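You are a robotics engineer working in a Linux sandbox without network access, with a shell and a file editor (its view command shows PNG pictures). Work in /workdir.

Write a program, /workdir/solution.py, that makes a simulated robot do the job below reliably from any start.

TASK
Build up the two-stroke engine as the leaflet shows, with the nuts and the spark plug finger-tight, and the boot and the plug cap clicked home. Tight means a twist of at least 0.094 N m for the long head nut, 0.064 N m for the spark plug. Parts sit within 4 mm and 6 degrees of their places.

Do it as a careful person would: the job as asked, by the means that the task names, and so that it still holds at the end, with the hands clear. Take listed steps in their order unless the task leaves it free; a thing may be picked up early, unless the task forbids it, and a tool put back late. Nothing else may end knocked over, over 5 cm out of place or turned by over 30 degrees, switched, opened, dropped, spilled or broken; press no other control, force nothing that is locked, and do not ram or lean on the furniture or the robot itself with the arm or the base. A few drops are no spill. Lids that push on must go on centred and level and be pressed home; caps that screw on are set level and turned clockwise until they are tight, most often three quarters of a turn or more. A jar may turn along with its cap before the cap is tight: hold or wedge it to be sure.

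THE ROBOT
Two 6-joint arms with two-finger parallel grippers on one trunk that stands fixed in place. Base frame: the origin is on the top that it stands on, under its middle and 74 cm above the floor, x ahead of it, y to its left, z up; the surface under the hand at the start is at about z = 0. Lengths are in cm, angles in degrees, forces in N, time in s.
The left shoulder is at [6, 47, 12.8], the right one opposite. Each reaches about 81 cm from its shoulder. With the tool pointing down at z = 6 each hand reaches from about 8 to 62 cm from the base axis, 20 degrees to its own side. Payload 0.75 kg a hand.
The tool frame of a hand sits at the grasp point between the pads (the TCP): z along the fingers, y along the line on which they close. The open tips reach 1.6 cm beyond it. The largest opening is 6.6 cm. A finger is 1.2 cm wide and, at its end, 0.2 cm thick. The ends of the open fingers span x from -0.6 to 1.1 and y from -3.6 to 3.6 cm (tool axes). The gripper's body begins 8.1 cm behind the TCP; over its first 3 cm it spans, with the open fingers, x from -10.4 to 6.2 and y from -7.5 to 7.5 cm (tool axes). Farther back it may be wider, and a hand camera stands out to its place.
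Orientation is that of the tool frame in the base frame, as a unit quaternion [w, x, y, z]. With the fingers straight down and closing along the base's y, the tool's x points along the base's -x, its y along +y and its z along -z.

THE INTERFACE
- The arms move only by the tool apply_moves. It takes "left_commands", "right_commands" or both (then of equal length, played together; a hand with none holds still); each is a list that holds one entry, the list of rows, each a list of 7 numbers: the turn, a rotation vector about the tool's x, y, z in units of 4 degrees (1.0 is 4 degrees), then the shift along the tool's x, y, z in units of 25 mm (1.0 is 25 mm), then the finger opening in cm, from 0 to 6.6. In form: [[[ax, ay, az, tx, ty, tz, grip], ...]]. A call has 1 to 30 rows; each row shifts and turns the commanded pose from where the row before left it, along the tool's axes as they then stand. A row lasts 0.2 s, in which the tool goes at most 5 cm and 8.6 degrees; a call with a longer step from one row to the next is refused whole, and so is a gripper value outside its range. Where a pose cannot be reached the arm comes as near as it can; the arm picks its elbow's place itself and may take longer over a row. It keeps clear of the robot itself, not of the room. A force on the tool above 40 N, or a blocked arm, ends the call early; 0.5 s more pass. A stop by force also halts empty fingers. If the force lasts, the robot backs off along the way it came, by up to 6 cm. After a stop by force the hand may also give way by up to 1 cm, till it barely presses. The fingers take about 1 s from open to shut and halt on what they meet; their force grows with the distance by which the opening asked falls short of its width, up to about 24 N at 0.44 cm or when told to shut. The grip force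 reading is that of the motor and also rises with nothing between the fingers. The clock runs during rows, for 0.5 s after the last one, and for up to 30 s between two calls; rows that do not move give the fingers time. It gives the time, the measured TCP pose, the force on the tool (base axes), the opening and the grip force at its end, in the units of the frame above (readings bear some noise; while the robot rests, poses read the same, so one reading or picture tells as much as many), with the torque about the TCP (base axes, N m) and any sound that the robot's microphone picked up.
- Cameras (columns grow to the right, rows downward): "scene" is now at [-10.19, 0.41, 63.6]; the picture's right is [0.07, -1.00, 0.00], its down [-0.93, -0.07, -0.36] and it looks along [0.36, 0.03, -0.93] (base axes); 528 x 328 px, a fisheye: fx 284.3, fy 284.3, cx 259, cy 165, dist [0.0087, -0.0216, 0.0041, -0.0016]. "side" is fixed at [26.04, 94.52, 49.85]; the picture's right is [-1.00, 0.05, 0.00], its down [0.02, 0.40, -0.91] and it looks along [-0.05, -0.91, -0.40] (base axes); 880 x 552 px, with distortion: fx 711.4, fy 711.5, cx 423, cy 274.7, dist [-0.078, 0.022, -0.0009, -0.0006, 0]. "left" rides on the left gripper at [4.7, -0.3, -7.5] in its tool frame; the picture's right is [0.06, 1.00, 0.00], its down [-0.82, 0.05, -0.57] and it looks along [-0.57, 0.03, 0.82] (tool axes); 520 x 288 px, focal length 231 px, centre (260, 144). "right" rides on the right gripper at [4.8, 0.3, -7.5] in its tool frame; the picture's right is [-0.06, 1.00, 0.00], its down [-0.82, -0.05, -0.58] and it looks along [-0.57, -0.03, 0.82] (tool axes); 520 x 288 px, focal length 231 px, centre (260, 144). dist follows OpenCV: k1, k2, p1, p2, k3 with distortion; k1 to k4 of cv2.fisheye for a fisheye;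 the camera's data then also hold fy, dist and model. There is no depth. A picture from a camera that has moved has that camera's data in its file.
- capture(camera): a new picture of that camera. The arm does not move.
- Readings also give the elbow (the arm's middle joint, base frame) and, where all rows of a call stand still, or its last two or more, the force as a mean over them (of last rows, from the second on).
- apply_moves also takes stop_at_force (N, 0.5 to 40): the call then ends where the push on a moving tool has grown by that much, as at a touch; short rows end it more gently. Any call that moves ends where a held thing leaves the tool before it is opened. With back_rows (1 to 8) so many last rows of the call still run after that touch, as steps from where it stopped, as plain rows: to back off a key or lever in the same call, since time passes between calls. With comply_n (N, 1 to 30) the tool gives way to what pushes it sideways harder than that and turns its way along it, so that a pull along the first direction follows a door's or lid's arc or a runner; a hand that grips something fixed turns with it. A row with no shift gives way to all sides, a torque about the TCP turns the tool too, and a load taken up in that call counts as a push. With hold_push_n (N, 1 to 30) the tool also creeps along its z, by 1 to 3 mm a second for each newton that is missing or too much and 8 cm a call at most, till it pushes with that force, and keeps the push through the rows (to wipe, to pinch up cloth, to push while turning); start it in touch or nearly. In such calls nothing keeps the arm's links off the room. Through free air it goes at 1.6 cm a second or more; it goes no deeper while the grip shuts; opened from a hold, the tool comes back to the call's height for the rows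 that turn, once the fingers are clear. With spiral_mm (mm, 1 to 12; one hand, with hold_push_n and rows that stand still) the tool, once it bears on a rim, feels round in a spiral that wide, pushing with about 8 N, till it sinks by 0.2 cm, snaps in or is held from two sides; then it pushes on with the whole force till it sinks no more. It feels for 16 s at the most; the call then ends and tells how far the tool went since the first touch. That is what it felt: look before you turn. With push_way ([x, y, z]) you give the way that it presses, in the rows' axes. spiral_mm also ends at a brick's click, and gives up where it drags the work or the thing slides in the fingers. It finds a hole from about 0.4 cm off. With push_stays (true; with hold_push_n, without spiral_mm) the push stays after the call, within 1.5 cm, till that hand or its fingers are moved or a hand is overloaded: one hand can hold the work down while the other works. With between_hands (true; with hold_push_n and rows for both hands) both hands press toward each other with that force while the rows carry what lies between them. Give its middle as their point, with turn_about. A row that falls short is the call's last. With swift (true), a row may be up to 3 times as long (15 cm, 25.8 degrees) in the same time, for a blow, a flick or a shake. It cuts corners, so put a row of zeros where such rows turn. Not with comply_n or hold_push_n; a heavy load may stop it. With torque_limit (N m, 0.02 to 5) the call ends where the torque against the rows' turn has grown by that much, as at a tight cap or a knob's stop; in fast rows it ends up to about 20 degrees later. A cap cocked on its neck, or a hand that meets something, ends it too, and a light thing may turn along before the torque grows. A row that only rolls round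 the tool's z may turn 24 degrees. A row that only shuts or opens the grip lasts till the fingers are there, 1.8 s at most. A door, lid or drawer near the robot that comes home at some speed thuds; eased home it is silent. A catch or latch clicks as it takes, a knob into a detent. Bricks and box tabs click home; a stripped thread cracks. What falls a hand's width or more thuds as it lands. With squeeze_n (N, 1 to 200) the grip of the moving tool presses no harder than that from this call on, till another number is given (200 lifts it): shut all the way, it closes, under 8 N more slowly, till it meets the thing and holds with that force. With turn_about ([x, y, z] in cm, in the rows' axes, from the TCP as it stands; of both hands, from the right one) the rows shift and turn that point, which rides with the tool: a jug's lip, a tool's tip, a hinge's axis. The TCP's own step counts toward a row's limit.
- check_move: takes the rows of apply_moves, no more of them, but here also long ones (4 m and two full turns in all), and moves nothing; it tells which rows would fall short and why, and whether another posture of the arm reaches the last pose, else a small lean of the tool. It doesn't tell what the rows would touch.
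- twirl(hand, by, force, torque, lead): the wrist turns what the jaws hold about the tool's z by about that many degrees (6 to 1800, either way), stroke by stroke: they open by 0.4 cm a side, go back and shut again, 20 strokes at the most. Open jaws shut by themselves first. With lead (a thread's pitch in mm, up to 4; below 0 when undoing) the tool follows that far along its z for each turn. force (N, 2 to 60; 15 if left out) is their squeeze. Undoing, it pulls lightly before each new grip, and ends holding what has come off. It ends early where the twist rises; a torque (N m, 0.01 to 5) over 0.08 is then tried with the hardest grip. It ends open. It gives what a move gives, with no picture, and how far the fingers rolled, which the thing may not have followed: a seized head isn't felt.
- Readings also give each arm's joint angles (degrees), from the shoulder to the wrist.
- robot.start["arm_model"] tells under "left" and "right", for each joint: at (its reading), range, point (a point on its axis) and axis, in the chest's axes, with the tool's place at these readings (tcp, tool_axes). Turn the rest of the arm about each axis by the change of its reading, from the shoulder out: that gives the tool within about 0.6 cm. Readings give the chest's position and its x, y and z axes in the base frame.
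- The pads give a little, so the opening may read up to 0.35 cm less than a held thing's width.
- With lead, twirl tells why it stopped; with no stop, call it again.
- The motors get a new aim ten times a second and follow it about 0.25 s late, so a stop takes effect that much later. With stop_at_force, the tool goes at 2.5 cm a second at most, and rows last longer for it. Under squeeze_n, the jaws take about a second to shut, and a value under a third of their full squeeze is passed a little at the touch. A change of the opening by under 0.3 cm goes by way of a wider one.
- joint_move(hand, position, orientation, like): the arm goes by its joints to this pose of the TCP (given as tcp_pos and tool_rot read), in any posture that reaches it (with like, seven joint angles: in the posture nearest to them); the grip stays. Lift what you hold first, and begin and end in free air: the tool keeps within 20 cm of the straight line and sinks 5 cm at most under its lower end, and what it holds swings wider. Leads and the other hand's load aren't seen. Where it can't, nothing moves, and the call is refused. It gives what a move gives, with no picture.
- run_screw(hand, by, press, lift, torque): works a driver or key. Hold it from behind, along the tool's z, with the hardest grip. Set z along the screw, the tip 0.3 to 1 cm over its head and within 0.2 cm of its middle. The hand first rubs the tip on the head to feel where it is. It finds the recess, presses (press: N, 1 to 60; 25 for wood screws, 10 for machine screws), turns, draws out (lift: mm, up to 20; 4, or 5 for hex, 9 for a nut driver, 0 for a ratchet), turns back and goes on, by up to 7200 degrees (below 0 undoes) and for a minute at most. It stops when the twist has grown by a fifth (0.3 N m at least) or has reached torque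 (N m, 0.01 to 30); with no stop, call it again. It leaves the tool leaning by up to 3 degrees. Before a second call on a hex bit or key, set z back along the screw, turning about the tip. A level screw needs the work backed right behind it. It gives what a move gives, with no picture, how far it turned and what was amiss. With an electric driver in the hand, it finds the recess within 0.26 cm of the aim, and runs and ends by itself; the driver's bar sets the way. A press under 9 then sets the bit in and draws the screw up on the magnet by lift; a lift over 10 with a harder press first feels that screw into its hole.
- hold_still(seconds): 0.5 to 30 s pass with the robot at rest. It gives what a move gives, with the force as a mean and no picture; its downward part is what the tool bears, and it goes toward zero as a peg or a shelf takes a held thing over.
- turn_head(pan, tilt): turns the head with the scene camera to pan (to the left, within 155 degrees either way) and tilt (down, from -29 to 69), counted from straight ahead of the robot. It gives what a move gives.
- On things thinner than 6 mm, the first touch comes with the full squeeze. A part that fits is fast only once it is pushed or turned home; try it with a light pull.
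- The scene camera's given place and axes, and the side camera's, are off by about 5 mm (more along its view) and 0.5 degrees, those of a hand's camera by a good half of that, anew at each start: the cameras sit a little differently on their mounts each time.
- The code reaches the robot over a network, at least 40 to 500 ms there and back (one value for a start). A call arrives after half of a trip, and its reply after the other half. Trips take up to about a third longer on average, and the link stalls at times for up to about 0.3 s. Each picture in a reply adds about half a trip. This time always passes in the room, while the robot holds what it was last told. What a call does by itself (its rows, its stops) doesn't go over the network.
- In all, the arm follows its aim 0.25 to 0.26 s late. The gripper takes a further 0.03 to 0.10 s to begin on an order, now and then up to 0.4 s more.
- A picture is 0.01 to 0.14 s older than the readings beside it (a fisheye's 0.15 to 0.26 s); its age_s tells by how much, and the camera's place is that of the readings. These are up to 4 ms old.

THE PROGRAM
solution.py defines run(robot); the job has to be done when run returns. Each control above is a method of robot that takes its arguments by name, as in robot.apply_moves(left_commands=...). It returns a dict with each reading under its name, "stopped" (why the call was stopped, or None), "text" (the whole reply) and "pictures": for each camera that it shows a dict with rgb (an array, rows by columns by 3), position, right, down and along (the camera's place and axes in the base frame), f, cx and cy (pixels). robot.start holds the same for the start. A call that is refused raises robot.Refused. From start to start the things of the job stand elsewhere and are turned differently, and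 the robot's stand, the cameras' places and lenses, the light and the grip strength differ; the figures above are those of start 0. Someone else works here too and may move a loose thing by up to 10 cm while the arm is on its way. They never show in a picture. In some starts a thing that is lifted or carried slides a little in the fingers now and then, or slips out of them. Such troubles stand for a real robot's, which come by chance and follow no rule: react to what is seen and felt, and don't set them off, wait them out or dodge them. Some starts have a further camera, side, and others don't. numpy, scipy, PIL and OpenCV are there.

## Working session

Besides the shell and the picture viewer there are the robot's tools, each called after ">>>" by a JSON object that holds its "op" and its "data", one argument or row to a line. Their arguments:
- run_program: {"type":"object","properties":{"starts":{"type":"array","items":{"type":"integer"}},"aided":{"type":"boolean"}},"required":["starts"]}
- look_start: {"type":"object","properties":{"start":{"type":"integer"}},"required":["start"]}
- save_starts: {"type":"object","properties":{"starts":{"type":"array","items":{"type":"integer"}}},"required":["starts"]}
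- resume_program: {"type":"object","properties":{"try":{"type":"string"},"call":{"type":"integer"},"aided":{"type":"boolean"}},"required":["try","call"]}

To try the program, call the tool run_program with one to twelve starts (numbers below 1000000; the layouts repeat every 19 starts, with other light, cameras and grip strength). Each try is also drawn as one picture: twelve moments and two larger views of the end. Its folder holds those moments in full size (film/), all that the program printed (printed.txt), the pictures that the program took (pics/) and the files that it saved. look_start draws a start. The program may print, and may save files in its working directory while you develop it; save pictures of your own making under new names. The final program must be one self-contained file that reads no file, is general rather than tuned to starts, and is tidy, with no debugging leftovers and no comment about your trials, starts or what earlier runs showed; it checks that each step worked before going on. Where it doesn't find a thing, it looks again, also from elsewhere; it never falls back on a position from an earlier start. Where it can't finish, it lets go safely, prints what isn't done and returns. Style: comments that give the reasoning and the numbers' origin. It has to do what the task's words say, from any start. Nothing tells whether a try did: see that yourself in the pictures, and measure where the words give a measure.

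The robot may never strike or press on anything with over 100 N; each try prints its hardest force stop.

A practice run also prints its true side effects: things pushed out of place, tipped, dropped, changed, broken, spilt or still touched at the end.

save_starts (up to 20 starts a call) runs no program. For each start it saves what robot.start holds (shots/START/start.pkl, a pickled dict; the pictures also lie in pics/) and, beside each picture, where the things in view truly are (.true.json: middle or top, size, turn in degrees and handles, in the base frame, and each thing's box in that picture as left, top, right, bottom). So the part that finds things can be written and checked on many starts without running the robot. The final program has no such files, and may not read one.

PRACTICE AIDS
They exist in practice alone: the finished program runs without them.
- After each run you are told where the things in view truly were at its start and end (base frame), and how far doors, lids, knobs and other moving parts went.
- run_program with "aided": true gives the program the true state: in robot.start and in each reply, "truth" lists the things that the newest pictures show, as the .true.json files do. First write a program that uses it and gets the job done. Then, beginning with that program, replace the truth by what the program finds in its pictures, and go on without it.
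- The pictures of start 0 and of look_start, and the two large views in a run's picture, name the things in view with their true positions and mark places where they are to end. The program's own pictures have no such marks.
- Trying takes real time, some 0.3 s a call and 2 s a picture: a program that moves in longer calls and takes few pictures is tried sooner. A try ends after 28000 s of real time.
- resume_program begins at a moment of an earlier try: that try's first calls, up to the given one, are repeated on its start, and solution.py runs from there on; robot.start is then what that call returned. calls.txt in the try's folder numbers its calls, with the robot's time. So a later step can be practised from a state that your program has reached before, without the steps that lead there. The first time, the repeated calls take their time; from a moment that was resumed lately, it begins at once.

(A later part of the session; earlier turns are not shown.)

```bash
cd /workdir; cat src/e_arm.py src/f_scene.py
```

```text
# ======================================================================================
# An arm. Its joints stick, so it is steered joint by joint, each aim leading by the friction.
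# ======================================================================================

# From the arm's model: shoulder to elbow (set off by CROOK degrees), on to the wrist, on to the TCP.
UPPER_ARM, CROOK, FOREARM, HAND = 30.594, 11.31, 30.0, 20.0
# The joints' ranges, less a margin and less the stretched elbow and straight wrist.
JOINT_LOW, JOINT_HIGH = np.array([[-170, -99, 28, -168, 12, -169], [170, 66, 170, 168, 122, 169]])
DOWN = np.diag([-1.0, 1, -1])
WIDE = 6.6
PINCH = np.array([0.38, 0, 1.2])    # the middle of the pads' tips, in the tool's frame
STIFFNESS = np.array([3.6, 3.6, 3.2, 0.45, 0.55, 0.31])    # N m for a degree that a joint trails its aim
JITTER = np.array([0.07, 0.09, 0.11, 0.13, 0.13, 0.1])    # degrees by which a joint's short move misses
# What a joint's aim must lead it by, in degrees: four shares of the arm's weight that the motors
# don't bear, six pulls that change with the posture, and six frictions. Each arm learns its own.
DRAG = np.r_[0.2, 0.55, 0.4, -0.08, np.zeros(6), 0.28, 0.45, 0.42, 0.15, 0.15, 0.28]
DRAG_SPREAD = np.r_[0.15, 0.2, 0.15, 0.08, np.full(6, 0.2), 0.08, 0.12, 0.12, 0.07, 0.07, 0.07]


def about(axis, degrees):
    """Rotation matrices about one axis for any number of angles."""
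    K = np.cross(np.eye(3), axis)
    a = np.radians(degrees)[..., None, None]
    return np.eye(3) + np.sin(a) * K + (1 - np.cos(a)) * (K @ K)


def forward(shoulder, q):
    """The tool's poses and the elbow's places for joint angles q (..., 6)."""
    waist = about(Z, q[..., 0])
    elbow = shoulder + UPPER_ARM * (waist @ about(Y, q[..., 1] + CROOK))[..., 2]
    forearm = waist @ about(Y, q[..., 1] + q[..., 2])
    T = np.tile(np.eye(4), (*q.shape[:-1], 1, 1))
    T[..., :3, :3] = forearm @ about(Z, q[..., 3]) @ about(Y, q[..., 4]) @ about(Z, q[..., 5])
    T[..., :3, 3] = elbow + FOREARM * forearm[..., 2] + HAND * T[..., :3, 2]
    return T, elbow


def inverse(shoulder, T):
    """Joint angles, elbow up, for the tool's poses T (..., 4, 4); out of reach it is stretched."""
    def arc(y, x):
        return np.degrees(np.arctan2(y, x))

    def corner(side, other, opposite):
        return np.degrees(np.arccos(np.clip((side ** 2 + other ** 2 - opposite ** 2) / (2 * side * other), -1, 1)))
    x, y, z = np.moveaxis(T[..., :3, 3] - HAND * T[..., :3, 2] - shoulder, -1, 0)
    reach, lean = np.sqrt(x * x + y * y + z * z), arc(np.hypot(x, y), z)
    upper, fore = lean - corner(UPPER_ARM, reach, FOREARM) - CROOK, lean + corner(FOREARM, reach, UPPER_ARM)
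    M = np.swapaxes(about(Z, arc(y, x)) @ about(Y, fore), -1, -2) @ T[..., :3, :3]
    return np.stack([arc(y, x), upper, fore - upper, arc(M[..., 1, 2], M[..., 0, 2]),
                     arc(np.hypot(M[..., 0, 2], M[..., 1, 2]), M[..., 2, 2]), arc(M[..., 2, 1], -M[..., 2, 0])], -1)


def leeway(q):
    """Degrees to the nearest joint's limit; below zero the angles cannot be taken up."""
    return np.minimum(q - JOINT_LOW, JOINT_HIGH - q).min(-1)


def read_pose(reply, side):
    w, x, y, z = reply[side + "_tool_rot"]
    return pose(reply[side + "_tcp_pos"], Rotation.from_quat([x, y, z, w]).as_matrix())


class Arm:
    def __init__(self, robot, side, belief):
        self.robot, self.side, self.load = robot, side, None
        self.shoulder = np.array([6, 47 if side == "left" else -47, 12.8])
        self.parking = pose((24, self.shoulder[1], 31), DOWN)    # above everything, out of the other's way
        # The true hand is off its readings by a constant error in each joint, a shift of the
        # base, and a small rest that changes with the posture. The camera sits a little off, too.
        self.errors = Unknown(belief, np.zeros(6), 1.8 ** 2 * np.eye(6))
        self.base = Unknown(belief, np.eye(4), spread(0.25, 0.03))
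        self.rest = Unknown(belief, np.zeros(6), spread(0.05, 0.12))
        self.lens = View(robot.start["pictures"][side])
        self.mount = Unknown(belief, inv(read_pose(robot.start, side)) @ self.lens.T, spread(0.3, 0.35))
        self.unknowns = [self.errors, self.base, self.rest, self.mount]
        self.drag, self.drag_doubt = DRAG.copy(), np.diag(DRAG_SPREAD ** 2)
        self.q, self.grip = None, WIDE
        self.note(robot.start)
        self.aim, self.adrift = self.q, True

    def note(self, reply):
        """Take the joint angles from a reply; the TCP's reading is the finer one and trims them."""
        self.reply, self.width = reply, reply[self.side + "_grip_width"]
        self.force, self.torque = (np.array(reply[self.side + key]) for key in ("_wrist_force", "_ft_torque"))
        q = np.delete(reply[self.side + "_joint angles"], 2)
        if self.side == "left":
            q = q * (-1, 1, 1, -1, 1, -1)
        T = forward(self.shoulder, q)[0]
        weights = 1 / np.array([0.015] * 3 + [0.06] * 3)
        J, gap = self.jacobian(q, np.zeros(3)) * weights[:, None], offset(read_pose(reply, self.side), T) * weights
        q = q + np.linalg.solve(J.T @ J + np.eye(6) / 0.04 ** 2, J.T @ gap)
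        if self.q is not None:
            keep = np.exp(-np.linalg.norm(q - self.q) / 25)
            self.rest.value = self.rest.value * keep
            self.rest.loosen((1 - keep ** 2) * spread(0.05, 0.12), keep)
            keep = np.r_[np.ones(4), np.full(6, 0.99 * keep ** 0.4), np.ones(6)]
            self.drag = self.drag * keep
            self.drag_doubt = self.drag_doubt * np.outer(keep, keep) + np.diag((1 - keep ** 2) * DRAG_SPREAD ** 2)
        self.q = q

    def jacobian(self, q, point):
        """The nudge of a point of the tool for one degree of each joint."""
        T = forward(self.shoulder, q + np.vstack([np.zeros(6), 1e-4 * np.eye(6)]))[0] @ pose(point)
        return np.array([slight(moved, T[0]) for moved in T[1:]]).T / 1e-4

    def tool(self):
        """The true pose of the tool, as far as it is known."""
        return nudged(self.base.value @ forward(self.shoulder, self.q + self.errors.value)[0], self.rest.value)

    def camera(self):
        return self.tool() @ self.mount.value

    def joints(self, T):
        """The readings at which the tool truly has the pose or poses T."""
        T = np.array(T)
        T[..., :3, 3] -= self.rest.value[:3]
        T[..., :3, :3] = turn(-self.rest.value[3:]) @ T[..., :3, :3]
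        return inverse(self.shoulder, inv(self.base.value) @ T) - self.errors.value

    def send(self, aims, **options):
        """Play one row for each aim, more where a step is too long. False if it was cut short."""
        rows, longest = [], np.array([4.6, 8]) * (3 if options.get("swift") else 1)
        for aim in aims:
            for parts in itertools.count(1):
                T = forward(self.shoulder, np.linspace(self.aim, aim, parts + 1))[0]
                steps = [(step[:3, 3], rotvec(step)) for step in np.linalg.inv(T[:-1]) @ T[1:]]
                if (np.linalg.norm(steps, axis=2) < longest).all():
                    break
            rows += [[*map(float, spin / 4), *map(float, shift / 2.5), float(self.grip)] for shift, spin in steps]
            self.aim = aim
        for i in range(0, len(rows), 30):
            reply = self.robot.apply_moves(**{self.side + "_commands": [rows[i:i + 30]]}, **options)
            self.note(reply)
            if reply["stopped"] or "short" in reply["text"]:
                # The robot has put its aim somewhere near the hand, we don't know just where.
                self.aim, self.adrift = self.q, True
                return False
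        return True

    def sync(self):
        """In free air, a joint move to where the hand is makes its aim known again."""
        T = forward(self.shoulder, self.q)[0]
        x, y, z, w = Rotation.from_matrix(T[:3, :3]).as_quat()
        self.aim, self.adrift = self.q, False
        self.note(self.robot.joint_move(hand=self.side, position=T[:3, 3].tolist(), orientation=[w, x, y, z]))

    def drag_terms(self, q, way):
        """The factors of the drag's entries for each joint, at q and moving that way (-1, 0 or 1)."""
        T, elbow = forward(self.shoulder, q + np.vstack([np.zeros(6), 1e-3 * np.eye(6)]))
        heights = np.c_[elbow[:, 2] / 30, (T[:, 2, 3] - HAND * T[:, 2, 2]) / 30, T[:, 2, 2], T[:, 2, 0]]
        levers = (heights[1:] - heights[0]) / np.radians(1e-3)
        levers[:3, 2:] *= STIFFNESS[4] / STIFFNESS[1]
        return np.c_[levers, np.eye(6), np.diag(way)]

    def lead(self, q, way=np.zeros(6), push=np.zeros(6)):
        """How far the aims must lead q for the hand to bear its load and give a push (N and N m)."""
        wrench = np.r_[(push[:3] + (self.load.weight if self.load else 0) * Z) * np.degrees(0.01), push[3:]]
        return self.drag_terms(q, way) @ self.drag + wrench @ self.jacobian(q, PINCH) / STIFFNESS

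    def follow(self, path, push=None, **options):
        """Take the joints through path, a row for each entry, and end with no lead for friction
        left, so that they do not creep on. With no push it is free air, where a miss teaches the drag."""
        steps = np.diff(path, axis=0, prepend=[self.q])
        ways = np.sign(steps) * (np.abs(steps) > 0.003)
        wrench = np.zeros(6) if push is None else np.asarray(push, float)
        aims = [q + self.lead(q, way, wrench) for q, way in zip(path, ways)]
        done = self.send([*aims, aims[-1], path[-1] + self.lead(path[-1], push=wrench)], **options)
        if done and push is None:
            moved = ways[-1] != 0
            A, miss = self.drag_terms(self.q, ways[-1])[moved], (aims[-1] - self.q - self.lead(self.q, ways[-1]))[moved]
            gain = self.drag_doubt @ A.T @ np.linalg.inv(A @ self.drag_doubt @ A.T + 0.15 ** 2 * np.eye(len(A)))
            self.drag, self.drag_doubt = self.drag + gain @ np.clip(miss, -0.7, 0.7), self.drag_doubt - gain @ A @ self.drag_doubt
        return done

    def line(self, T, speed=1.0, **options):
        """Move the tool straight to T by speed cm a row, slowing at the end."""
        here = self.tool()
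        d = offset(T, here)
        count = 1 + int(1.5 * max(np.linalg.norm(d[:3]), np.linalg.norm(d[3:]) / 4) / speed)
        shares = np.sin(np.linspace(0, np.pi / 2, count + 1)[1:])
        return self.follow(self.joints(many_nudged(here, np.outer(shares, d))), **options)

    def gap(self, T, point):
        return offset(T @ pose(point), self.tool() @ pose(point))

    def step(self, T, point, tolerance, **options):
        """Move a point of the tool, and its axes, toward where they are in T. tolerance holds six
        lengths and angles that count alike. Every joint that moves ends a little off, so only those
        move that are expected to do more good than harm. False if there are none."""
        gap = self.gap(T, point) / tolerance
        J = self.jacobian(self.q + self.errors.value, point) / np.array(tolerance)[:, None]
        best, change = gap @ gap - 0.5, None
        for chosen in list(itertools.product((0, 1), repeat=6))[1:]:
            turns = np.linalg.lstsq(J * chosen, gap, rcond=None)[0]
            loss = ((gap - J @ turns) ** 2).sum() + ((JITTER * J * chosen) ** 2).sum()
            if loss < best:
                best, change = loss, turns * chosen
        return change is not None and self.follow([self.q + 0.6 * change, self.q + change], **options)

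    def settle(self, T, point, tolerance, tries=6):
        """Take steps till the point is within tolerance or none would help. Returns the gap left."""
        for _ in range(tries):
            if np.abs(self.gap(T, point) / tolerance).max() < 1 or not self.step(T, point, tolerance):
                break
        return self.gap(T, point)

    def jaws(self, opening, **options):
        self.grip = float(np.clip(opening, 0, WIDE))
        return self.send([self.aim] * 2, **options)


# ======================================================================================
# The scene: looking at the things, and moving a hand among them without touching any.
# ======================================================================================

def hand_points():
    """Points on the gripper and a finger, each with the radius that covers the gaps between them."""
    def cover(solid, spacing, radius):
        points = solid.skin(spacing)
        return np.c_[points, np.full(len(points), radius)]
    body = [box(-1.8, 2.1, -7.6, 7.6, -10.3, -7.9, "grey"), box(-3.6, 3.2, -2.3, 2.3, -14, -9, "grey"),
            box(-11, -4, -2.7, 2.7, -14, -11.5, "grey"), box(-9.6, -7, -2.7, 2.7, -11.5, -9.9, "grey"),
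            box(-3, 3, -3, 3, -22, -14, "grey")]
    body = [cover(solid, 1.6, 0.8) for solid in body] + [cover(box(2.5, 6.1, -0.9, 0.9, -9.2, -7.2, "grey"), 0.7, 0.3)]
    fine, coarse = cover(FINGERS[1].solids[0], 0.3, 0.1), cover(FINGERS[1].solids[0], 0.8, 0.3)
    return np.vstack(body), np.vstack([fine[fine[:, 2] > -0.2], coarse[coarse[:, 2] <= -0.2],
                                       cover(box(-2.5, 2.5, 0.6, 2.7, -7.5, -4.2, "grey"), 1.1, 0.5)])


BODY_POINTS, FINGER_POINTS = hand_points()
# The robot's own fixed parts: the head's mast on its foot, and each arm's base with its box behind.
MAST = Shape([rod(5.3, 0, 7, "grey", edged=False), Solid([(x - 0.16 * z, y, z) for z in (5, 64) for x, y in ring(3)], "grey")], 5)
ARM_BASE = Shape([rod(10.5, 0, 1.5, "grey", sides=8), rod(7, 0, 8, "grey"), rod(5, 8, 15, "grey"), box(-20, 0, -4.5, 4.5, 0, 5, "grey")], 5)


class Room:
    """The obstacles for one arm at one moment, leaving out some things and, if alone, the other arm."""

    def __init__(self, scene, arm, without=(), alone=False):
        self.arm, self.bench = arm, inv(scene.bench.T)
        other = scene.other(arm)
        clouds = [place(t.T, t.shape.skin(0.8 if t.shape is LEAFLET else 0.3)) for t in scene.things
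                  if t not in (scene.bench, arm.load, *without)]
        wood = BENCH.skin(0.3)
        clouds += [place(scene.bench.T, wood[wood[:, 2] > 1]), MAST.skin(1.0)]
        clouds += [ARM_BASE.skin(1.0) + a.shoulder * (1, 1, 0) for a in (arm, other)]
        self.tree = cKDTree(np.vstack(clouds))
        self.other = cKDTree(self.points(other, other.q[None], other.width, None)[0][0] + 1000 * alone * Z)

    @staticmethod
    def points(arm, q, opening, load):
        """Points on the forearm, the hand and what it holds (a shape and its pose), with their radii."""
        finger = FINGER_POINTS + (0, opening / 2, 0, 0)
        local = [BODY_POINTS, finger, finger * (1, -1, 1, 1)]
        if load:
            skin = place(load[1], load[0].skin(0.7))
            local.append(np.c_[skin, np.full(len(skin), 0.2)])
        local = np.vstack(local)
        T, elbow = forward(arm.shoulder, q + arm.errors.value)
        wrist = T[:, :3, 3] - HAND * T[:, :3, 2]
        forearm = elbow[:, None] + (wrist - elbow)[:, None] * np.linspace(0, 1, 13)[:, None]
        points = np.concatenate([local[:, :3] @ np.swapaxes(T[:, :3, :3], 1, 2) + T[:, None, :3, 3], forearm], 1)
        return place(arm.base.value, points), np.r_[local[:, 3], np.full(13, 3.8)]

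    def clearance(self, q, opening, load=None, enough=2.5):
        """The gap between the arm and everything else at each of the joint angles q (n, 6)."""
        points, radii = self.points(self.arm, q, opening, load)
        gap = np.empty(points.shape[:2])
        for part, radius in ((slice(None, -13), 0.8), (slice(-13, None), 3.8)):
            gap[:, part] = self.tree.query(points[:, part], distance_upper_bound=enough + radius)[0]
        on_bench = place(self.bench, points)
        beside = np.maximum(np.maximum(MAT_LOW - on_bench, on_bench - MAT_HIGH)[..., :2].max(-1), 0)
        over_mat = on_bench[..., 2] - MAT_HIGH[2]
        floor = np.minimum(on_bench[..., 2], np.where(beside > 0, np.hypot(beside, np.maximum(over_mat, 0)), over_mat))
        # Walls and doors may stand close beside and behind the robot, so it keeps over its table.
        walls = np.minimum(63 - np.abs(points[..., 1]), points[..., 0] + 22)
        gap = (np.minimum(np.minimum(gap, floor), walls) - radii).min(1)
        return np.minimum(np.minimum(gap, enough), self.other.query(points[:, ::5], distance_upper_bound=11)[0].min(1) - 8)

    def route(self, goal, margin):
        """Corners of a way in joint space to goal that keeps the margin, or None. Near its two
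        ends it may come as close as they are. It tries straight, then over the top, then at random."""
        arm, rng = self.arm, np.random.default_rng(1)
        load = arm.load and (arm.load.shape, arm.load.value)
        ends = np.array([arm.q, goal])
        gaps = self.clearance(ends, arm.width, load, margin)

        def free(a, b):
            q = np.linspace(a, b, 2 + int(travel(a, b) / max(margin, 1.5)))
            need = np.minimum(margin, (gaps - 0.25 + 0.2 * np.maximum(travel(q[:, None], ends) - 7, 0)).min(1))
            return all((self.clearance(q[i::4], arm.width, load, margin) >= need[i::4]).all() for i in range(min(4, len(q))))

        def raised(q, height):
            T = forward(arm.shoulder, q)[0]
            higher = inverse(arm.shoulder, pose(height * Z) @ T)
            return higher if leeway(higher) > 0 else np.clip(q - (0, 1.3 * height, 0, 0, 0, 0), JOINT_LOW, JOINT_HIGH)

        def shortened(way):
            if len(way) < 3:
                return way
            last = next(i for i in range(len(way) - 1, 0, -1) if i == 1 or free(way[0], way[i]))
            return way[:1] + shortened(way[last:])
        if free(*ends):
            return list(ends)
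        trees = [[[q]] for q in ends]
        for attempt in range(400):
            mine, theirs = trees[attempt % 2], trees[1 - attempt % 2]
            if attempt < 8:
                way, target = mine[-1], raised(mine[0][0], 5 + 6 * (attempt // 2))
            else:
                target = ends[0] + rng.random() * (ends[1] - ends[0]) + rng.normal(size=6) * (20, 25, 25, 20, 20, 25) - (0, 15, 0, 0, 0, 0)
                target = np.clip(target, JOINT_LOW, JOINT_HIGH)
                way = min(mine, key=lambda w: travel(w[-1], target))
                target = way[-1] + (target - way[-1]) * min(1, 30 / travel(way[-1], target))
            if free(way[-1], target):
                mine.append(way + [target])
                for meeting in sorted(theirs, key=lambda w: travel(w[-1], target))[:3]:
                    if free(target, meeting[-1]):
                        whole = mine[-1] + meeting[::-1]
                        return shortened(whole[::-1] if attempt % 2 else whole)
        return None


def travel(a, b):
    """About how many cm the hand moves between two sets of joint angles."""
    return np.linalg.norm((a - b) * (0.9, 0.9, 0.7, 0.4, 0.45, 0.22), axis=-1)


class Scene:
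    def __init__(self, robot):
        self.robot, self.belief, self.things = robot, Belief(), []
        self.arms = [Arm(robot, side, self.belief) for side in ("left", "right")]
        self.head = Unknown(self.belief, np.eye(4), spread(0.6, 0.5))    # the scene camera
        self.bench = self.crankcase = None
        self.margin = 5.0    # until the arms are calibrated

    def other(self, arm):
        return self.arms[arm is self.arms[0]]

    def add(self, name, shape, T, covariance):
        self.things.append(Thing(self.belief, name, shape, T, covariance))
        return self.things[-1]

    def floor(self, points):
        """The height of the mat or the table under the points."""
        p = place(inv(self.bench.T), points)[..., :2]
        return self.bench.T[2, 3] + MAT_HIGH[2] * ((p > MAT_LOW[:2]) & (p < MAT_HIGH[:2])).all(-1)

    def go(self, arm, goal, speed=4.5):
        """Take the arm round the obstacles to the joint angles goal."""
        way = Room(self, arm).route(goal, self.margin) if leeway(goal) > -2 else None
        if way is None:
            raise Trouble(f"the {arm.side} arm finds no way")
        if arm.adrift:
            arm.sync()
        path = []
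        for a, b in zip(way, way[1:]):
            # Speed up and slow down within about three rows.
            count = 3 + int(max(travel(a, b) / speed, np.abs(a - b).max() / (4 * speed)))
            pace = np.minimum(np.minimum(np.arange(count), np.arange(count)[::-1]) + 0.5, 2.5).cumsum()
            path += list(a + np.outer(pace / pace[-1], b - a))
        arm.follow(path, swift=True)

    def park(self, arm):
        if travel(arm.q, arm.joints(arm.parking)) > 3:
            self.go(arm, arm.joints(arm.parking))

    def overview(self):
        """A picture from the head, whose camera is off by about 5 mm and half a degree."""
        view = View(self.robot.capture(camera="scene")["pictures"]["scene"])
        self.head.reset(view.T, spread(0.6, 0.5))
        return view

    def look(self, arm, first=(), fingers=False):
        """Take a picture with the hand's camera and learn from the known things in it.
        Returns the view, whose scores tell how well each thing was borne out."""
        view = View(self.robot.capture(camera=arm.side)["pictures"][arm.side])
        self.study(view, arm, first, fingers)
        return view

    def study(self, view, arm, first=(), fingers=False):
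        """Fit the held part, the biggest things in the view, and those named. arm None: the head."""
        camera, errors = (arm.camera, arm.unknowns) if arm else (lambda: self.head.value, [self.head])
        held = [arm.load] if arm and arm.load else []

        def jaw(side):
            return inv(arm.mount.value) @ pose((0, side * arm.width / 2, 0))

        def seen(thing):
            return inv(arm.mount.value) @ thing.value if thing in held else inv(camera()) @ thing.T

        def size(thing):
            middle = place(seen(thing), thing.shape.middle)
            return thing.shape.radius / np.linalg.norm(middle) * view.inside(view.project(middle), -60)

        def hiding(thing):
            return ([(FINGERS[side], jaw(side)) for side in FINGERS if arm]
                    + [(t.shape, seen(t)) for t in self.things if t is not thing])
        for side in FINGERS if fingers else ():
            self.measure(view, FINGERS[side], lambda: jaw(side), [arm.mount], [])
        # Big, well-known things come first: they fix the camera for the small ones.
        rest = sorted((t for t in self.things if t not in (self.crankcase, self.bench, *held, *first)), key=size)
        landmarks = [self.crankcase, self.bench] + [t for t in rest[::-1][:4] if size(t) > 0.03]
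        for thing in dict.fromkeys([*held, *landmarks, *first]):
            thing.loosen(spread(0.005, 0.01) * (thing is not self.bench))
            unknowns = [thing, arm.mount] if thing in held else [thing, *errors]
            view.scores[thing] = self.measure(view, thing.shape, lambda: seen(thing), unknowns, hiding(thing))
        view.T = camera()
        view.on_bench = inv(self.bench.T) @ view.T
        view.fingers = [(FINGERS[side], jaw(side)) for side in FINGERS if arm]

    def measure(self, view, shape, chain, unknowns, others):
        """Fit a shape whose pose in the camera's frame is chain(). Returns the share of its
        outline that was found; 0 if too little of it can be seen."""
        outline = Outline(view, shape, chain(), others, 800)
        if outline.weight.sum() < 25:
            return 0.0
        T, _, covariance = self.belief.linear(chain, unknowns)
        information = np.linalg.inv(covariance)
        J = outline.misfit(T, 1)[2]
        doubt = np.sqrt(np.average(((J @ covariance) * J).sum(1), weights=outline.weight))    # in pixels
        if outline.weight.sum() < 20 * doubt:
            return 0.0
        starts = [np.zeros(6)]
        if doubt > 1:
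            rough = Outline(view, shape, T, others, 150)
            starts += list(search(lambda d, blur: rough.score(many_nudged(T, d), blur), covariance, keep=3))
        fits = [refine(outline, T, d, information, (2.5, 2, 1.5)) for d in starts]
        d, H = max(fits, key=lambda fit: outline.score(nudged(T, fit[0])) - 0.004 * fit[0] @ information @ fit[0])
        if doubt > 1:
            outline = Outline(view, shape, nudged(T, d), others, 800)
            d, H = refine(outline, T, d, information, (2, 1.5, 1.5))
        score = float(outline.score(nudged(T, d)))
        if score > 0.25:
            self.belief.learn(chain, unknowns, d, H)
        return score
```

```bash
cd /workdir; cat src/g_finding.py src/h_hands.py dev/common.py dev/x1.py dev/x3.py dev/x4.py
```

```text
# ======================================================================================
# Finding the engine, calibrating the arms on it, and looking over the table.
# ======================================================================================

def slid_to_fit(view, shape, T, span, step):
    """The pose that the view bears out best when T slides by up to span (x, y) and turns a little."""
    outline = Outline(view, shape, inv(view.T) @ T, limit=150)
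    shifts = itertools.product(*(np.arange(-s, s + step / 2, step) for s in span), np.arange(-12, 13, 2))
    poses = many_nudged(T, np.array([(x, y, 0, 0, 0, yaw) for x, y, yaw in shifts]))
    scores = [outline.score(inv(view.T) @ some, 2) for some in np.array_split(poses, 20)]
    return poses[np.argmax(np.concatenate(scores))]


def find_engine(scene):
    """Find the mat with the crankcase on it, and the leaflet, in a picture from the head."""
    for pan, tilt in ((0, 58), (15, 50), (-15, 66)):
        scene.robot.turn_head(pan=pan, tilt=tilt)
        view, scene.things = scene.overview(), []
        T = slid_to_fit(view, BENCH, pose((28, 0, 0)), (18, 15), 1.0)
        scene.bench = scene.add("bench", BENCH, T, spread(1, 0.01, 0.01, 1.5))
        scene.measure(view, BENCH, lambda: inv(scene.head.value) @ scene.bench.T, [scene.bench, scene.head], [])
        view.T = scene.head.value
        scene.crankcase = scene.add("crankcase", CRANKCASE, scene.bench.T, spread(0.5, 0.05, 0.02, 0.5))
        T = slid_to_fit(view, LEAFLET, scene.bench.T @ pose((22, 0, 0)), (8, 16), 1.0)
        leaflet = scene.add("leaflet", LEAFLET, T, spread(1, 0.1, 0.05, 2))
        scene.study(view, None, [leaflet])
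        if min(view.scores[t] for t in scene.things) > 0.3:
            return view
    raise Trouble("the engine is not to be seen")


def viewpoint(target, heading, tilt, distance):
    """The tool's pose for a look at target. The line of sight is 26 degrees off the fingers,
    which puts the target just between their tips."""
    R = turn(heading * Z) @ turn(-tilt * Y) @ DOWN
    return pose(target - R @ (turn(-26 * Y) @ Z * distance + (4.75, 0, -7.5)), R)


def calibrate(scene, arm):
    """Look at the crankcase from postures that differ in every joint, which tells their errors apart."""
    target, views = place(scene.bench.T, 8 * Z), []
    heading = np.degrees(np.arctan2(*(target - arm.shoulder)[1::-1]))
    arm.grip = WIDE
    for aside, tilt, distance in ((0, 10, 34), (35, 10, 30), (-35, 10, 30), (10, 35, 26), (-140, -25, 28),
                                  (0, 25, 34), (70, 0, 32), (-70, 0, 32)):
        q = arm.joints(viewpoint(target, heading + np.sign(heading) * aside, tilt, distance))
        if len(views) < 5 and leeway(q) > 0 and Room(scene, arm).clearance(q[None], WIDE)[0] > 2:
            scene.go(arm, q)
            view = scene.look(arm, fingers=True)
            views += [view] * (view.scores[scene.crankcase] > 0.25)
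    if len(views) < 3:
        raise Trouble(f"the {arm.side} hand's camera does not make out the crankcase")
    return views


def table_points(scene, spacing):
    """Points just over the mat and the table, as far as the hands reach, that nothing known covers."""
    p = np.stack(np.meshgrid(np.arange(-4, 62, spacing), np.arange(-56, 56, spacing), [0.0], indexing="ij"), -1).reshape(-1, 3)
    p[:, 2] = scene.floor(p) + 0.5
    free = np.linalg.norm(p[:, :2], axis=1) > 5.5
    for arm in scene.arms:
        free &= np.linalg.norm((p - arm.shoulder)[:, :2], axis=1) > 9
    for thing in scene.things:
        if thing.shape in (CRANKCASE, LEAFLET):
            local = place(inv(thing.T), p)[:, :2]
            free &= ~((local > thing.shape.low[:2] + 0.5) & (local < thing.shape.high[:2] - 0.5)).all(1)
    return p, free


def sight_lines(scene, lens, camera, fingers, points, within):
    """The directions to those of the points that a camera has in plain view; zero for the others."""
    Q = place(inv(camera), points)
    clear = (Q[:, 2] > 1) & lens.inside(lens.project(Q), 12) & (np.linalg.norm(Q, axis=1) < within)
    tall = [(t.shape, inv(camera) @ t.T) for t in scene.things if t.built_in or t.shape in (CRANKCASE, LEAFLET)]
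    for shape, T in fingers + tall + [(MAST, inv(camera))] * bool(fingers):
        back = inv(T)
        clear[clear] = shape.entry(back[:3, 3], Q[clear] @ back[:3, :3].T)[0] > 0.99
    lines = unit(points - camera[:3, 3])
    return lines * (clear & (lines[:, 2] < -0.55))[:, None]


def survey(scene, points, views=(), sides=3, distance=33, most=8, arms=None):
    """Take the pictures that add most, till the points have been seen from that many sides."""
    views, rng, taken = list(views), np.random.default_rng(len(scene.belief.unknowns) + len(views)), []
    seen = [sight_lines(scene, v, scene.bench.T @ v.on_bench, v.fingers, points, 1.5 * distance) for v in views]

    def new_side(lines, earlier):
        return lines.any(1) & np.all([(lines * other).sum(1) < 0.94 for other in earlier] or True, axis=0)
    count = np.sum([new_side(lines, seen[:i]) for i, lines in enumerate(seen)] or [np.zeros(len(points))], axis=0)
    options = []
    for arm in arms or scene.arms:
        jaws = [(FINGERS[side], inv(arm.mount.value) @ pose((0, side * WIDE / 2, 0))) for side in FINGERS]
        tools = np.array([viewpoint(p, rng.uniform(0, 360), rng.uniform(-45, 20), distance)
                          for p in points[rng.integers(len(points), size=300)]])
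        q, room = arm.joints(tools), Room(scene, arm, alone=True)
        options += [(arm, q[i], sight_lines(scene, arm.lens, tools[i] @ arm.mount.value, jaws, points, 1.5 * distance))
                    for i in np.nonzero(leeway(q) > 3)[0][:70] if room.clearance(q[i][None], WIDE, enough=3)[0] >= 2.5]
    while options and len(taken) < most:
        gains = np.array([new_side(lines, seen) @ (0.6 ** count * (count < sides)) for _, _, lines in options])
        efforts = np.array([80 + travel(arm.q, q) + travel(scene.other(arm).q, scene.other(arm).joints(scene.other(arm).parking))
                            for arm, q, _ in options])
        best = np.argmax(gains / efforts)
        if gains[best] < 0.025 * len(points):
            break
        arm, q, lines = options.pop(best)
        scene.park(scene.other(arm))
        arm.grip = WIDE
        scene.go(arm, q)
        taken.append(scene.look(arm))
        count = count + new_side(lines, seen)
        seen.append(lines)
    return views + taken


# ======================================================================================
# Taking hold of a part and bringing it to a place.
# ======================================================================================

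@dataclass
class Kind:
    """How a part is gripped and mated. A grip is the height of the pinch on the part's axis, the
    part's width there and the directions (degrees about its z) in which the jaws may close."""
    grips: list
    turns: object    # the turns about its axis under which it looks the same
    entry: float     # how far above its seat it first meets what it goes onto
    play: float      # how far it may then be off sideways
    let_go: float = 0    # how far above its seat it may be let go


ROUND, HEX, TWO_WAYS = range(0, 360, 15), range(0, 360, 60), (0, 180)
KINDS = {"reed block": Kind([(2.95, 4.34, TWO_WAYS), (2.95, 4.48, (90, 270))], TWO_WAYS, 2.5, 0.15, 0.2),
         "boot": Kind([(1.9, 3.2, ROUND)], ROUND, 0.95, 0.1),
         "green gasket": Kind([(0.08, 5.8, TWO_WAYS)], TWO_WAYS, 10.85, 0.11, 3),
         "barrel": Kind([(5.3, 5.8, TWO_WAYS)], (0,), 10.65, 0.07),
         "copper gasket": Kind([(0.08, 5.8, TWO_WAYS)], TWO_WAYS, 4.05, 0.11, 1),
         "head": Kind([(0.85, 5.75, TWO_WAYS)], TWO_WAYS, 3.85, 0.07),
         "washer": Kind([(0.14, 1.49, ROUND)], ROUND, 1.05, 0.045, 0.6),
         "nut": Kind([(1.3, 1.29, range(30, 360, 60))], HEX, 0.75, 0.045),
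         "spark plug": Kind([(2.2, 1.58, range(30, 360, 60))], HEX, 1.1, 0.08),
         "plug cap": Kind([(3.2, 1.84, ROUND)], ROUND, 3.5, 0.08)}


def grip_pose(height, closing, lean):
    """The tool in a part's frame. With a lean of 30 degrees the camera looks along the part's axis."""
    return pose(height * Z, turn((closing - 90) * Z) @ turn(lean * Y) @ DOWN) @ pose(-PINCH)


def raised(T, height):
    return pose(height * Z) @ T


def backed(T, distance):
    """The tool drawn back half upward and half along its fingers."""
    return pose(distance * unit(Z - T[:3, 2])) @ T


@dataclass
class Plan:
    arm: Arm
    grip: np.ndarray     # the tool in the part's frame
    width: float
    opening: float
    turn: float          # which of the part's like turns it gets at the goal


def plan_move(scene, part, goal, entry):
    """The best grip that an arm can take on the part where it lies and keep as far as goal."""
    kind, options = KINDS[part.name], []
    grips = [(grip_pose(height, closing, lean), width, lean) for height, width, ways in kind.grips
             for closing in ways for lean in range(-60, 61, 5)]
    G, leans = np.array([g[0] for g in grips]), np.array([g[2] for g in grips])
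    for arm in scene.arms:
        picks = part.T @ G
        at_pick = np.minimum(leeway(arm.joints(picks)), leeway(arm.joints([backed(T, 4) for T in picks])))
        for yaw in kind.turns:
            ends = goal @ pose(R=turn(yaw * Z)) @ G
            room = np.min([at_pick, *(leeway(arm.joints(raised(ends, h))) for h in (0, entry + 1.5))], 0)
            cost = np.abs(leans - 25) / 10 + 8 / np.clip(room, 0.1, 20)
            options += [(cost[i], arm, i, yaw) for i in np.nonzero(room > 1)[0]]
    rooms = {arm: Room(scene, arm, [part], True) for arm in scene.arms}
    own = {arm: Room(scene, arm, alone=True) for arm in scene.arms}

    @functools.cache
    def pick_gap(arm, i):
        T, width = part.T @ G[i], grips[i][1]
        q = arm.joints([backed(T, d) for d in (0, 1, 2, 4)] + [raised(T, 2), raised(T, 4)])
        return max((min(rooms[arm].clearance(q, opening, enough=0.6).min(), own[arm].clearance(q[:3], opening, enough=0.6).min() + 0.3), opening)
                   for opening in np.minimum([width + 1.0, width + 2.4], WIDE))
    best, least = None, np.inf
    for cost, arm, i, yaw in sorted(options, key=lambda option: option[0]):
        if cost >= least:
            break
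        gap, opening = pick_gap(arm, i)
        if gap > 0.05 and cost + 8 * (0.6 - gap) < least:
            T = goal @ pose(R=turn(yaw * Z)) @ G[i]
            q = arm.joints([raised(T, h) for h in np.linspace(kind.let_go, entry + 1.5, 5)])
            gap = min(gap, rooms[arm].clearance(q, min(grips[i][1] + 0.6, WIDE), enough=0.6).min() + 0.2)
            if gap > 0.05 and cost + 8 * (0.6 - gap) < least:
                best, least = Plan(arm, G[i], grips[i][1], opening, yaw), cost + 8 * (0.6 - gap)
    return best
NAMES={'green base gasket':'green gasket','copper head gasket':'copper gasket','finned cylinder barrel':'barrel','cylinder head':'head','thick head washer':'washer','reed valve block':'reed block','long head nut':'nut','spark plug':'spark plug','red plug cap':'plug cap','rubber inlet boot':'boot'}
def from_truth(S,n):
    import json,glob
    T={}
    for f in glob.glob(f'/workdir/shots/{n}/pics/*.true.json'):
        for t in json.load(open(f))['things']: T[t['name'],tuple(t['centre'])]=t
    T=list(T.values()); g=[t for t in T if t['name'].startswith('green')][0]['centre']; E=pose((g[0]+6,g[1]-30,0))
    S.bench=S.add('bench',BENCH,E,spread(.1,.01,.01,.1)); S.crankcase=S.add('crankcase',CRANKCASE,E,spread(.1,.05,.02,.1))
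    lx=[20.16,20.75,20.25,19.45,20.32,18.5,19.6,20.15,19.71,20.87,20.88,19.99,19.39,20.32,20.62,20.6,20.2,19.55,21.18]; ly=[-3.62,-1.67,-6.31,-4.3,0.01,7.27,-0.85,-2.06,-4.44,-2.21,-0.5,-8.46,2.89,-0.02,-2.01,3.53,-0.02,-1.57,-2.39]
    S.add('leaflet',LEAFLET,E@pose((lx[n],ly[n],0)),spread(.5,.1,.05,1))
    for i in range(4): S.add('washer',SHAPES['washer'],E@pose((-7.5,-17.5-5*i,1.8)),spread(.1,.5,.03,1))
    for t in T:
        if t['name'] in NAMES and 'washer' not in t['name']:
            k=NAMES[t['name']]; sh=SHAPES[k]; R=turn((t['yaw']+90)*Z)
            S.add(k,sh,pose(t['centre'],R)@pose(-sh.middle),spread(.1,.5+t['tilt'],.05+.02*t['tilt'],20 if k in('nut','spark plug') else 1))
def layout_of(robot):
    best=[]
    for n in range(19):
        s=pickle.load(open(f'/workdir/shots/{n}/start.pkl','rb')); best.append(np.abs(s['pictures']['scene']['rgb'].astype(int)-robot.start['pictures']['scene']['rgb']).mean())
    return int(np.argmin(best))
def tru(part,r=1.6): return [(t['centre'],t['yaw'],t['tilt']) for t in SPY[0].truth or [] if NAMES.get(t['name'])==part.name and np.linalg.norm(t['centre']-part.middle)<r]
def looking(target,az,tilt,dist):
    R=turn(az*Z)@turn(-tilt*Y)@DOWN; a=np.radians(26); d=R@np.array([-np.sin(a),0,np.cos(a)])
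    return pose(np.array(target)-d*dist-R@np.array([4.75,0,-7.5]),R)
def park(S,arm):
    q=arm.joints(pose((24,arm.shoulder[1],30),DOWN))
    if travel(q,arm.q)>3: return S.go(arm,q)
def calibrate(S):
    for arm in S.arms: park(S,arm)
    for arm in S.arms:
        c=place(S.bench.T,(0,0,8)); az=np.degrees(np.arctan2(*(c-arm.shoulder)[1::-1])); sg=np.sign(az)
        for k,(da,tilt,dist) in enumerate(((0,10,34),(35,10,30),(-35,10,30),(-140,-25,28),(10,35,26))):
            q=arm.joints(looking(c,az+sg*da,tilt,dist))
            if leeway(q)>0 and Room(S,arm).clearance(q[None],6.6,enough=5)[0]>2 and S.go(arm,q):
                say('miss',q-arm.q); v=S.look(arm,fingers=True)
        say(arm.errors.value,arm.drag); park(S,arm)
    S.margin=1.5
NOPUSH=np.zeros(6)
def down(n): return np.r_[-n*Z,0,0,0]
def pick(S,part,plan):
    arm=plan.arm; arm.grip=plan.opening
    if not S.go(arm,arm.joints(backed(part.T@plan.grip,3))): raise Trouble('no way')
    v=S.look(arm,[part]); say('hover',part.name,v.scores.get(part),part.middle,tru(part),np.sqrt(np.diag(part.covariance)))
    arm.line(raised(part.T@plan.grip,.3),.7); say('line miss',arm.gap(raised(part.T@plan.grip,.3),PINCH))
    say('settled',arm.settle(part.T@plan.grip,PINCH,(.08,.08,.06 if part.shape.high[2]<1 else .15,1,1,1)))
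    arm.grip=0; arm.send([arm.aim]*3); say('width',arm.width,arm.reply[arm.side+'_grasp_force'],'of',plan.width)
    T=inv(arm.tool())@part.T; F=T@plan.grip@pose(PINCH); R=swing(F[:3,1],Y)
    T=pose(F[:3,3]*(1,0,1),R)@pose(-F[:3,3])@T
    part.reset(T,np.diag([.08,.03,.08,.8,1.5,.8])**2); part.hand=arm; arm.load=part
    U=raised(arm.tool(),3); arm.line(U,.7); v=S.look(arm); say('lift miss',arm.gap(U,PINCH),'local',arm.drag[4:10],'in hand',v.scores.get(part),offset(part.value@plan.grip@pose(PINCH),T@plan.grip@pose(PINCH)),np.sqrt(np.diag(part.covariance)))
def find(S,name): return [t for t in S.things if t.name==name and not t.built_in][0]
def release(S,arm,part,T,opening):
    arm.follow([arm.q],push=NOPUSH); arm.load=None; arm.grip=opening; arm.follow([arm.q],push=NOPUSH); part.hand=None; part.reset(T,spread(.06,.5,.05,1.)); part.built_in=True
    arm.line(backed(arm.tool(),3),.8)
    v=S.look(arm,[part]); say('released',v.scores.get(part),offset(part.T,T),tru(part))
def engage(S,part,seat,entry=None,depth=.5,force=2):
    arm,kind=part.hand,KINDS[part.name]; goal=lambda h:raised(seat(),h)@inv(part.value); entry=entry or kind.entry
    if not S.go(arm,arm.joints(goal(entry+1.5)),3): raise Trouble('no way')
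    yaw=.5 if len(kind.turns)<3 else 4; tol=np.array((kind.play/2,kind.play/2,.12,.8,.8,yaw))
    for h in (1.5,.45):
        if h<1: arm.line(goal(entry+h),.5)
        part.loosen(spread(.02,.3)); v=S.look(arm); say('above',h,v.scores.get(part),v.scores.get(S.crankcase),offset(part.T,raised(seat(),entry+h)),tru(part),part.middle)
    for k in range(8):
        n0=SPY[0].n; e=arm.settle(goal(entry+.25),part.value[:3,3],tol); n0=SPY[0].n-n0
        q0=arm.q; arm.step(goal(entry-depth),part.value[:3,3],tol*(1,1,2,1.5,1.5,1.5),push=down(0)); d=offset(part.T,raised(seat(),entry))
        say('ENGAGE',part.name,k,n0,-e,'->',d,'dq',arm.q-q0,'F',arm.force)
        if d[2]>-depth*.6:
            arm.step(goal(entry-depth),part.value[:3,3],tol*(1,1,2,1.5,1.5,1.5),push=down(force)); d=offset(part.T,raised(seat(),entry)); say('   again',d,'F',arm.force)
        if d[2]<-depth*.6: return goal
        arm.line(goal(entry+.3),.5)
        if k%2: part.loosen(spread(.03,1.5)); v=S.look(arm); say('   look',v.scores.get(part),offset(part.T,raised(seat(),entry)),tru(part),part.middle)
    raise Trouble('not in')
def lower(S,part,goal,heights,speed=.5,force=0,stop=.35):
    arm=part.hand
    for h in heights:
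        ok=arm.line(goal(h),speed,push=down(force)); e=offset(part.T,goal(h)@part.value); say('down',round(h,2),force,e,'F',arm.force,arm.torque,'w',arm.width)
        if not ok or e[2]>stop: return False
    return True
def seat_of(S,name,i=0):
    E=S.crankcase.T; B=lambda n:[t for t in S.things if t.name==n and t.built_in][0].T
    if name=='reed block': return E@pose(np.array(INLET)-2.47*Z)
    if name=='boot': return B('reed block')@pose(3.85*Z)
    if name in('washer','nut'): return E@pose((*STUDS[i],{'washer':20.95,'nut':21.25}[name]))
    if name=='spark plug': return B('head')@pose(1.7*Z)
    if name=='plug cap': return B('spark plug')@pose(2.7*Z)
    return E@pose({'green gasket':11.2,'barrel':11.37,'copper gasket':17.97,'head':18.14}[name]*Z)
def fetch(S,name,i=0):
    kind=KINDS[name]; t0=time.time()
    for part in [t for t in S.things if t.name==name and not t.built_in]:
        plan=plan_move(S,part,seat_of(S,name,i),kind.entry)
        if plan: break
    if plan is None: raise Trouble('no plan '+name)
    arm=plan.arm; say(name,arm.side,'lean',np.degrees(np.arcsin(plan.grip[2,0])).round(),plan.opening,plan.turn,round(time.time()-t0,1)); park(S,S.other(arm))
    pick(S,part,plan); return part,plan,lambda:seat_of(S,name,i)@pose(R=turn(plan.turn*Z))

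def about_axis(T,deg,rise=0): return T@pose(rise*Z,turn(deg*Z))@inv(T)
def plan_turn(S,part,height,arms=None):
    best=None; az=np.arange(0,360,5); O=pose(part.T[:3,3])
    for arm in arms or S.arms:
        room=Room(S,arm,[part],True)
        for lean in (0,-10,10,-20,20,-30,30):
            q=arm.joints([O@grip_pose(height,a,lean) for a in az]); ok=leeway(q)>3
            if not ok.any(): continue
            ok[ok]=room.clearance(q[ok],2.4,enough=.5)>.15
            smooth=np.abs(q-np.roll(q,1,0)).max(1)<25
            for i in np.nonzero(ok)[0]:
                n=0
                while n<40 and ok[(i-n-1)%72] and smooth[(i-n)%72]: n+=1
                sc=min(n*5,185)-abs(lean)*2+leeway(q[(i-np.arange(n+1))%72]).mean()*.2
                if best is None or sc>best[0]: best=(sc,arm,lean,az[i],n*5)
    return best
def twist(arm,axis,deg,push,pitch=0,rate=7,**o):
    T=arm.tool(); n=1+int(abs(deg)/rate); q0=arm.q
    path=arm.joints([about_axis(axis,-a,-pitch*a/360)@T for a in np.linspace(0,deg,n+1)[1:]])
    ok=arm.follow(path,push=down(push),**o); return ok,path[-1]-arm.q,-rotvec(arm.tool()@inv(T))[2]
def run(robot):
    robot=SPY[0]=Spy(robot); n=layout_of(robot); S=Scene(robot); from_truth(S,n); calibrate(S); checkpoint(S,'cal')
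    for name,i in [(k,0) for k in('reed block','boot','green gasket','barrel','copper gasket','head')]+[('washer',i) for i in range(4)]:
        part,plan,seat=fetch(S,name,i); arm=plan.arm; kind=KINDS[name]
        goal=engage(S,part,seat,depth=.4 if name=='washer' else .5)
        H={'reed block':[.2],'boot':[],'green gasket':[7,3],'barrel':[7,4.5,2,0],'copper gasket':[1],'head':[2,0],'washer':[.3]}[name]
        ok=lower(S,part,goal,H)
        if name=='boot':
            for f in (4,8,12):
                lower(S,part,goal,[0],force=f)
                if 'snap' in robot.last['text']: break
        release(S,arm,part,seat(),min(WIDE,plan.width+1.0)); checkpoint(S,name.split()[0]+str(i))
    part,plan,seat=fetch(S,'nut',0); arm=plan.arm; goal=lambda h:raised(seat(),h)@inv(part.value); entry=.8; tol=np.array((.025,.025,.12,.8,.8,4))
    S.go(arm,arm.joints(goal(entry+1.5)),3)
    for h in (1.5,.45):
        if h<1: arm.line(goal(entry+h),.5)
        part.loosen(spread(.02,.3)); v=S.look(arm); say('above',h,v.scores.get(part),v.scores.get(S.crankcase),offset(part.T,raised(seat(),entry+h)),tru(part),part.middle)
    say('settled',arm.settle(goal(entry+.2),part.value[:3,3],tol)); checkpoint((S,part,plan),'nutabove')
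    for f in (0,3,6):
        arm.step(goal(entry-.4),part.value[:3,3],tol*(1,1,2,1.5,1.5,1.5),push=down(f)); say('press',f,offset(part.T,seat()),arm.force)
    part.loosen(spread(.03,1.5)); v=S.look(arm); say('   look',v.scores.get(part),offset(part.T,seat()),tru(part),part.middle)
    for k in range(2):
        say('twist',twist(arm,seat(),15,4,rate=4),offset(part.T,seat()),arm.force,arm.torque,arm.width)
    part.loosen(spread(.03,1.5)); v=S.look(arm); say('   look',v.scores.get(part),offset(part.T,seat()),tru(part),part.middle)
    release(S,arm,part,part.T,2.4); checkpoint((S,part),'nutset'); say(plan_turn(S,part,1.2))
def stroke(arm,axis,G,a0,a1,rate,grip,push,**o):
    n=1+int(abs(a1-a0)/rate); path=arm.joints([about_axis(axis,-a)@G for a in np.linspace(a0,a1,n+1)[1:]])
    ways=np.sign(np.diff(path,axis=0,prepend=[arm.q])); arm.grip=grip
    ok=arm.send([arm.aim]+[q+arm.lead(q,w,down(push)) for q,w in zip(path,ways)],swift=True,**o)
    return ok,path[-1]-arm.q
def screw(S,arm,part,lean,height,width,rate,count,limit,hexed=True):
    O=pose(part.T[:3,3]); yaw=rotvec(part.T)[2]; az=yaw+30+np.arange(72)*5; shift=pose((PINCH[0]*(lean==0)*hexed,0,0))
    Gs=np.array([O@grip_pose(height,a,lean)@shift for a in az]); q=arm.joints(Gs); ok=(leeway(q)>1)&(np.abs(q-np.roll(q,1,0)).max(1)<25)
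    ok&=Room(S,arm,[part],True).clearance(q,width+1.2,enough=.5)>.1
    def length(i):
        n=0
        while n<66 and ok[(i-n)%72]: n+=1
        return (n-1)*5//60*60
    i=max(range(0,72,12),key=length); L=length(i); G=Gs[i]; say('screw',part.name,arm.side,lean,'range',L,q[i])
    if L<60: return
    arm.grip=width+1.2
    if not S.go(arm,arm.joints(raised(G,2))): raise Trouble('no way')
    arm.line(raised(G,.2),.7); say(arm.settle(G,PINCH,np.array((.08,.08,.15,1,1,3)),2))
    def tell(t,r): say(t,r,'w',arm.width,arm.reply[arm.side+'_grasp_force'],'F',arm.force,'T',arm.torque,round(arm.tool()[2,3],2),tru(part))
    for k in range(count):
        r=stroke(arm,O,G,0,L,rate,width-.3,3,torque_limit=limit); tell('turn',r)
        if not r[0] or r[1][5]>10:
            return True
        if k and k%2==0: G=raised(G,-.1)
        if k<count-1: tell('back',stroke(arm,O,G,L,0,rate*1.2,width+1.2,0))
    arm.jaws(width+1.2); arm.line(raised(arm.tool(),2.5),.8); v=S.look(arm,[part]); say(v.scores.get(part),part.middle,tru(part))
def overdo(S,arm,part,O):
    def tell(t,r): say(t,r,'w',arm.width,arm.reply[arm.side+'_grasp_force'],'F',arm.force,'T',arm.torque,round(arm.tool()[2,3],2),arm.aim-arm.q,tru(part))
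    G=arm.tool(); s=1 if arm.q[5]<120 else 0
    for a in (1,2,3,5,10,20,40)[:7 if s else 3]:
        arm.grip=0; arm.send([arm.aim]*(a==1)+[arm.joints(about_axis(O,-a)@G)]); tell('more',a)
    arm.jaws(2.6); arm.line(raised(arm.tool(),2),.8); v=S.look(arm,[part]); say(v.scores.get(part),part.middle,tru(part))
def rest(S,part):
    arm=S.arms[0]; park(S,S.arms[1]); part.loosen(spread(0,0,.1,0))
    screw(S,arm,part,-15,1.1,1.29,14,2,.12)
    if screw(S,arm,part,0,1.1,1.29,21,10,.12): overdo(S,arm,part,pose(part.T[:3,3]))
    KINDS['spark plug'].grips=[(3.6,1.08,ROUND)]; KINDS['spark plug'].turns=(0,60,120,180,240,300)
    for t in S.things:
        if t.name=='nut' and not t.built_in: t.built_in=True
    part,plan,seat=fetch(S,'spark plug'); arm=plan.arm; goal=lambda h:raised(seat(),h)@inv(part.value); tol=np.array((.04,.04,.12,.8,.8,4)); entry=1.1
    S.go(arm,arm.joints(goal(entry+1.5)),3); S.look(arm); arm.line(goal(entry+.4),.5); say(arm.settle(goal(entry+.25),part.value[:3,3],tol,4))
    for f in (0,3,6):
        arm.line(goal(entry-.4),.5,push=down(f)); say('press',f,offset(part.T,seat()),arm.force,tru(part))
    v=S.look(arm); say('   look',v.scores.get(part),offset(part.T,seat()),tru(part),part.middle)
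    if arm.q[5]<125: say('twist',twist(arm,seat(),20,4,rate=5),offset(part.T,seat()),arm.force,arm.torque,arm.width)
    release(S,arm,part,part.T,2.4); park(S,arm if arm is not S.arms[0] else S.arms[1]); arm=S.arms[0]; part.loosen(spread(0,0,.1,0))
    if screw(S,arm,part,-15,4.0,1.08,15,20,.09,True): overdo(S,arm,part,pose(part.T[:3,3]))
    part.loosen(spread(0,0,.4,0)); S.look(arm,[part]); say(part.middle)
    part,plan,seat=fetch(S,'plug cap'); arm=plan.arm; goal=lambda h:raised(seat(),h)@inv(part.value); entry=3.95
    S.go(arm,arm.joints(goal(entry+1.5)),3); S.look(arm); arm.line(goal(entry+.4),.5); say(arm.settle(goal(entry+.25),part.value[:3,3],tol,4))
    for h,f in ((3.3,0),(2.5,0),(1.5,0),(.7,0),(.3,0),(0,0),(0,4),(-.3,4),(-.3,8),(-.3,12)):
        arm.line(goal(h),.5,push=down(f)); say('press',h,f,offset(part.T,seat()),arm.force,tru(part))
        if 'snap' in SPY[0].last['text']: break
    release(S,arm,part,part.T,3)
def run(robot):
    robot=SPY[0]=Spy(robot); S,part=load('/workdir/runs/009_start8/ck_nutset.pkl',robot); rest(S,part)
def run(robot):
    robot=SPY[0]=Spy(robot); S=Scene(robot)
    for arm in S.arms:
        arm.sync(); arm.line(arm.parking,4)
    views=[find_engine(S)]; say('engine',S.bench.T[:3,3],S.things[2].T[:3,3],list(views[0].scores.values()))
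    for arm in S.arms:
        views+=calibrate(S,arm); say(arm.errors.value,[round(v.scores[S.crankcase],2) for v in views]); S.park(arm)
    S.margin=1.5; p,free=table_points(S,3.0)
    views=survey(S,p[free],views); say('survey',len(views)); checkpoint((S,views),'survey')
```

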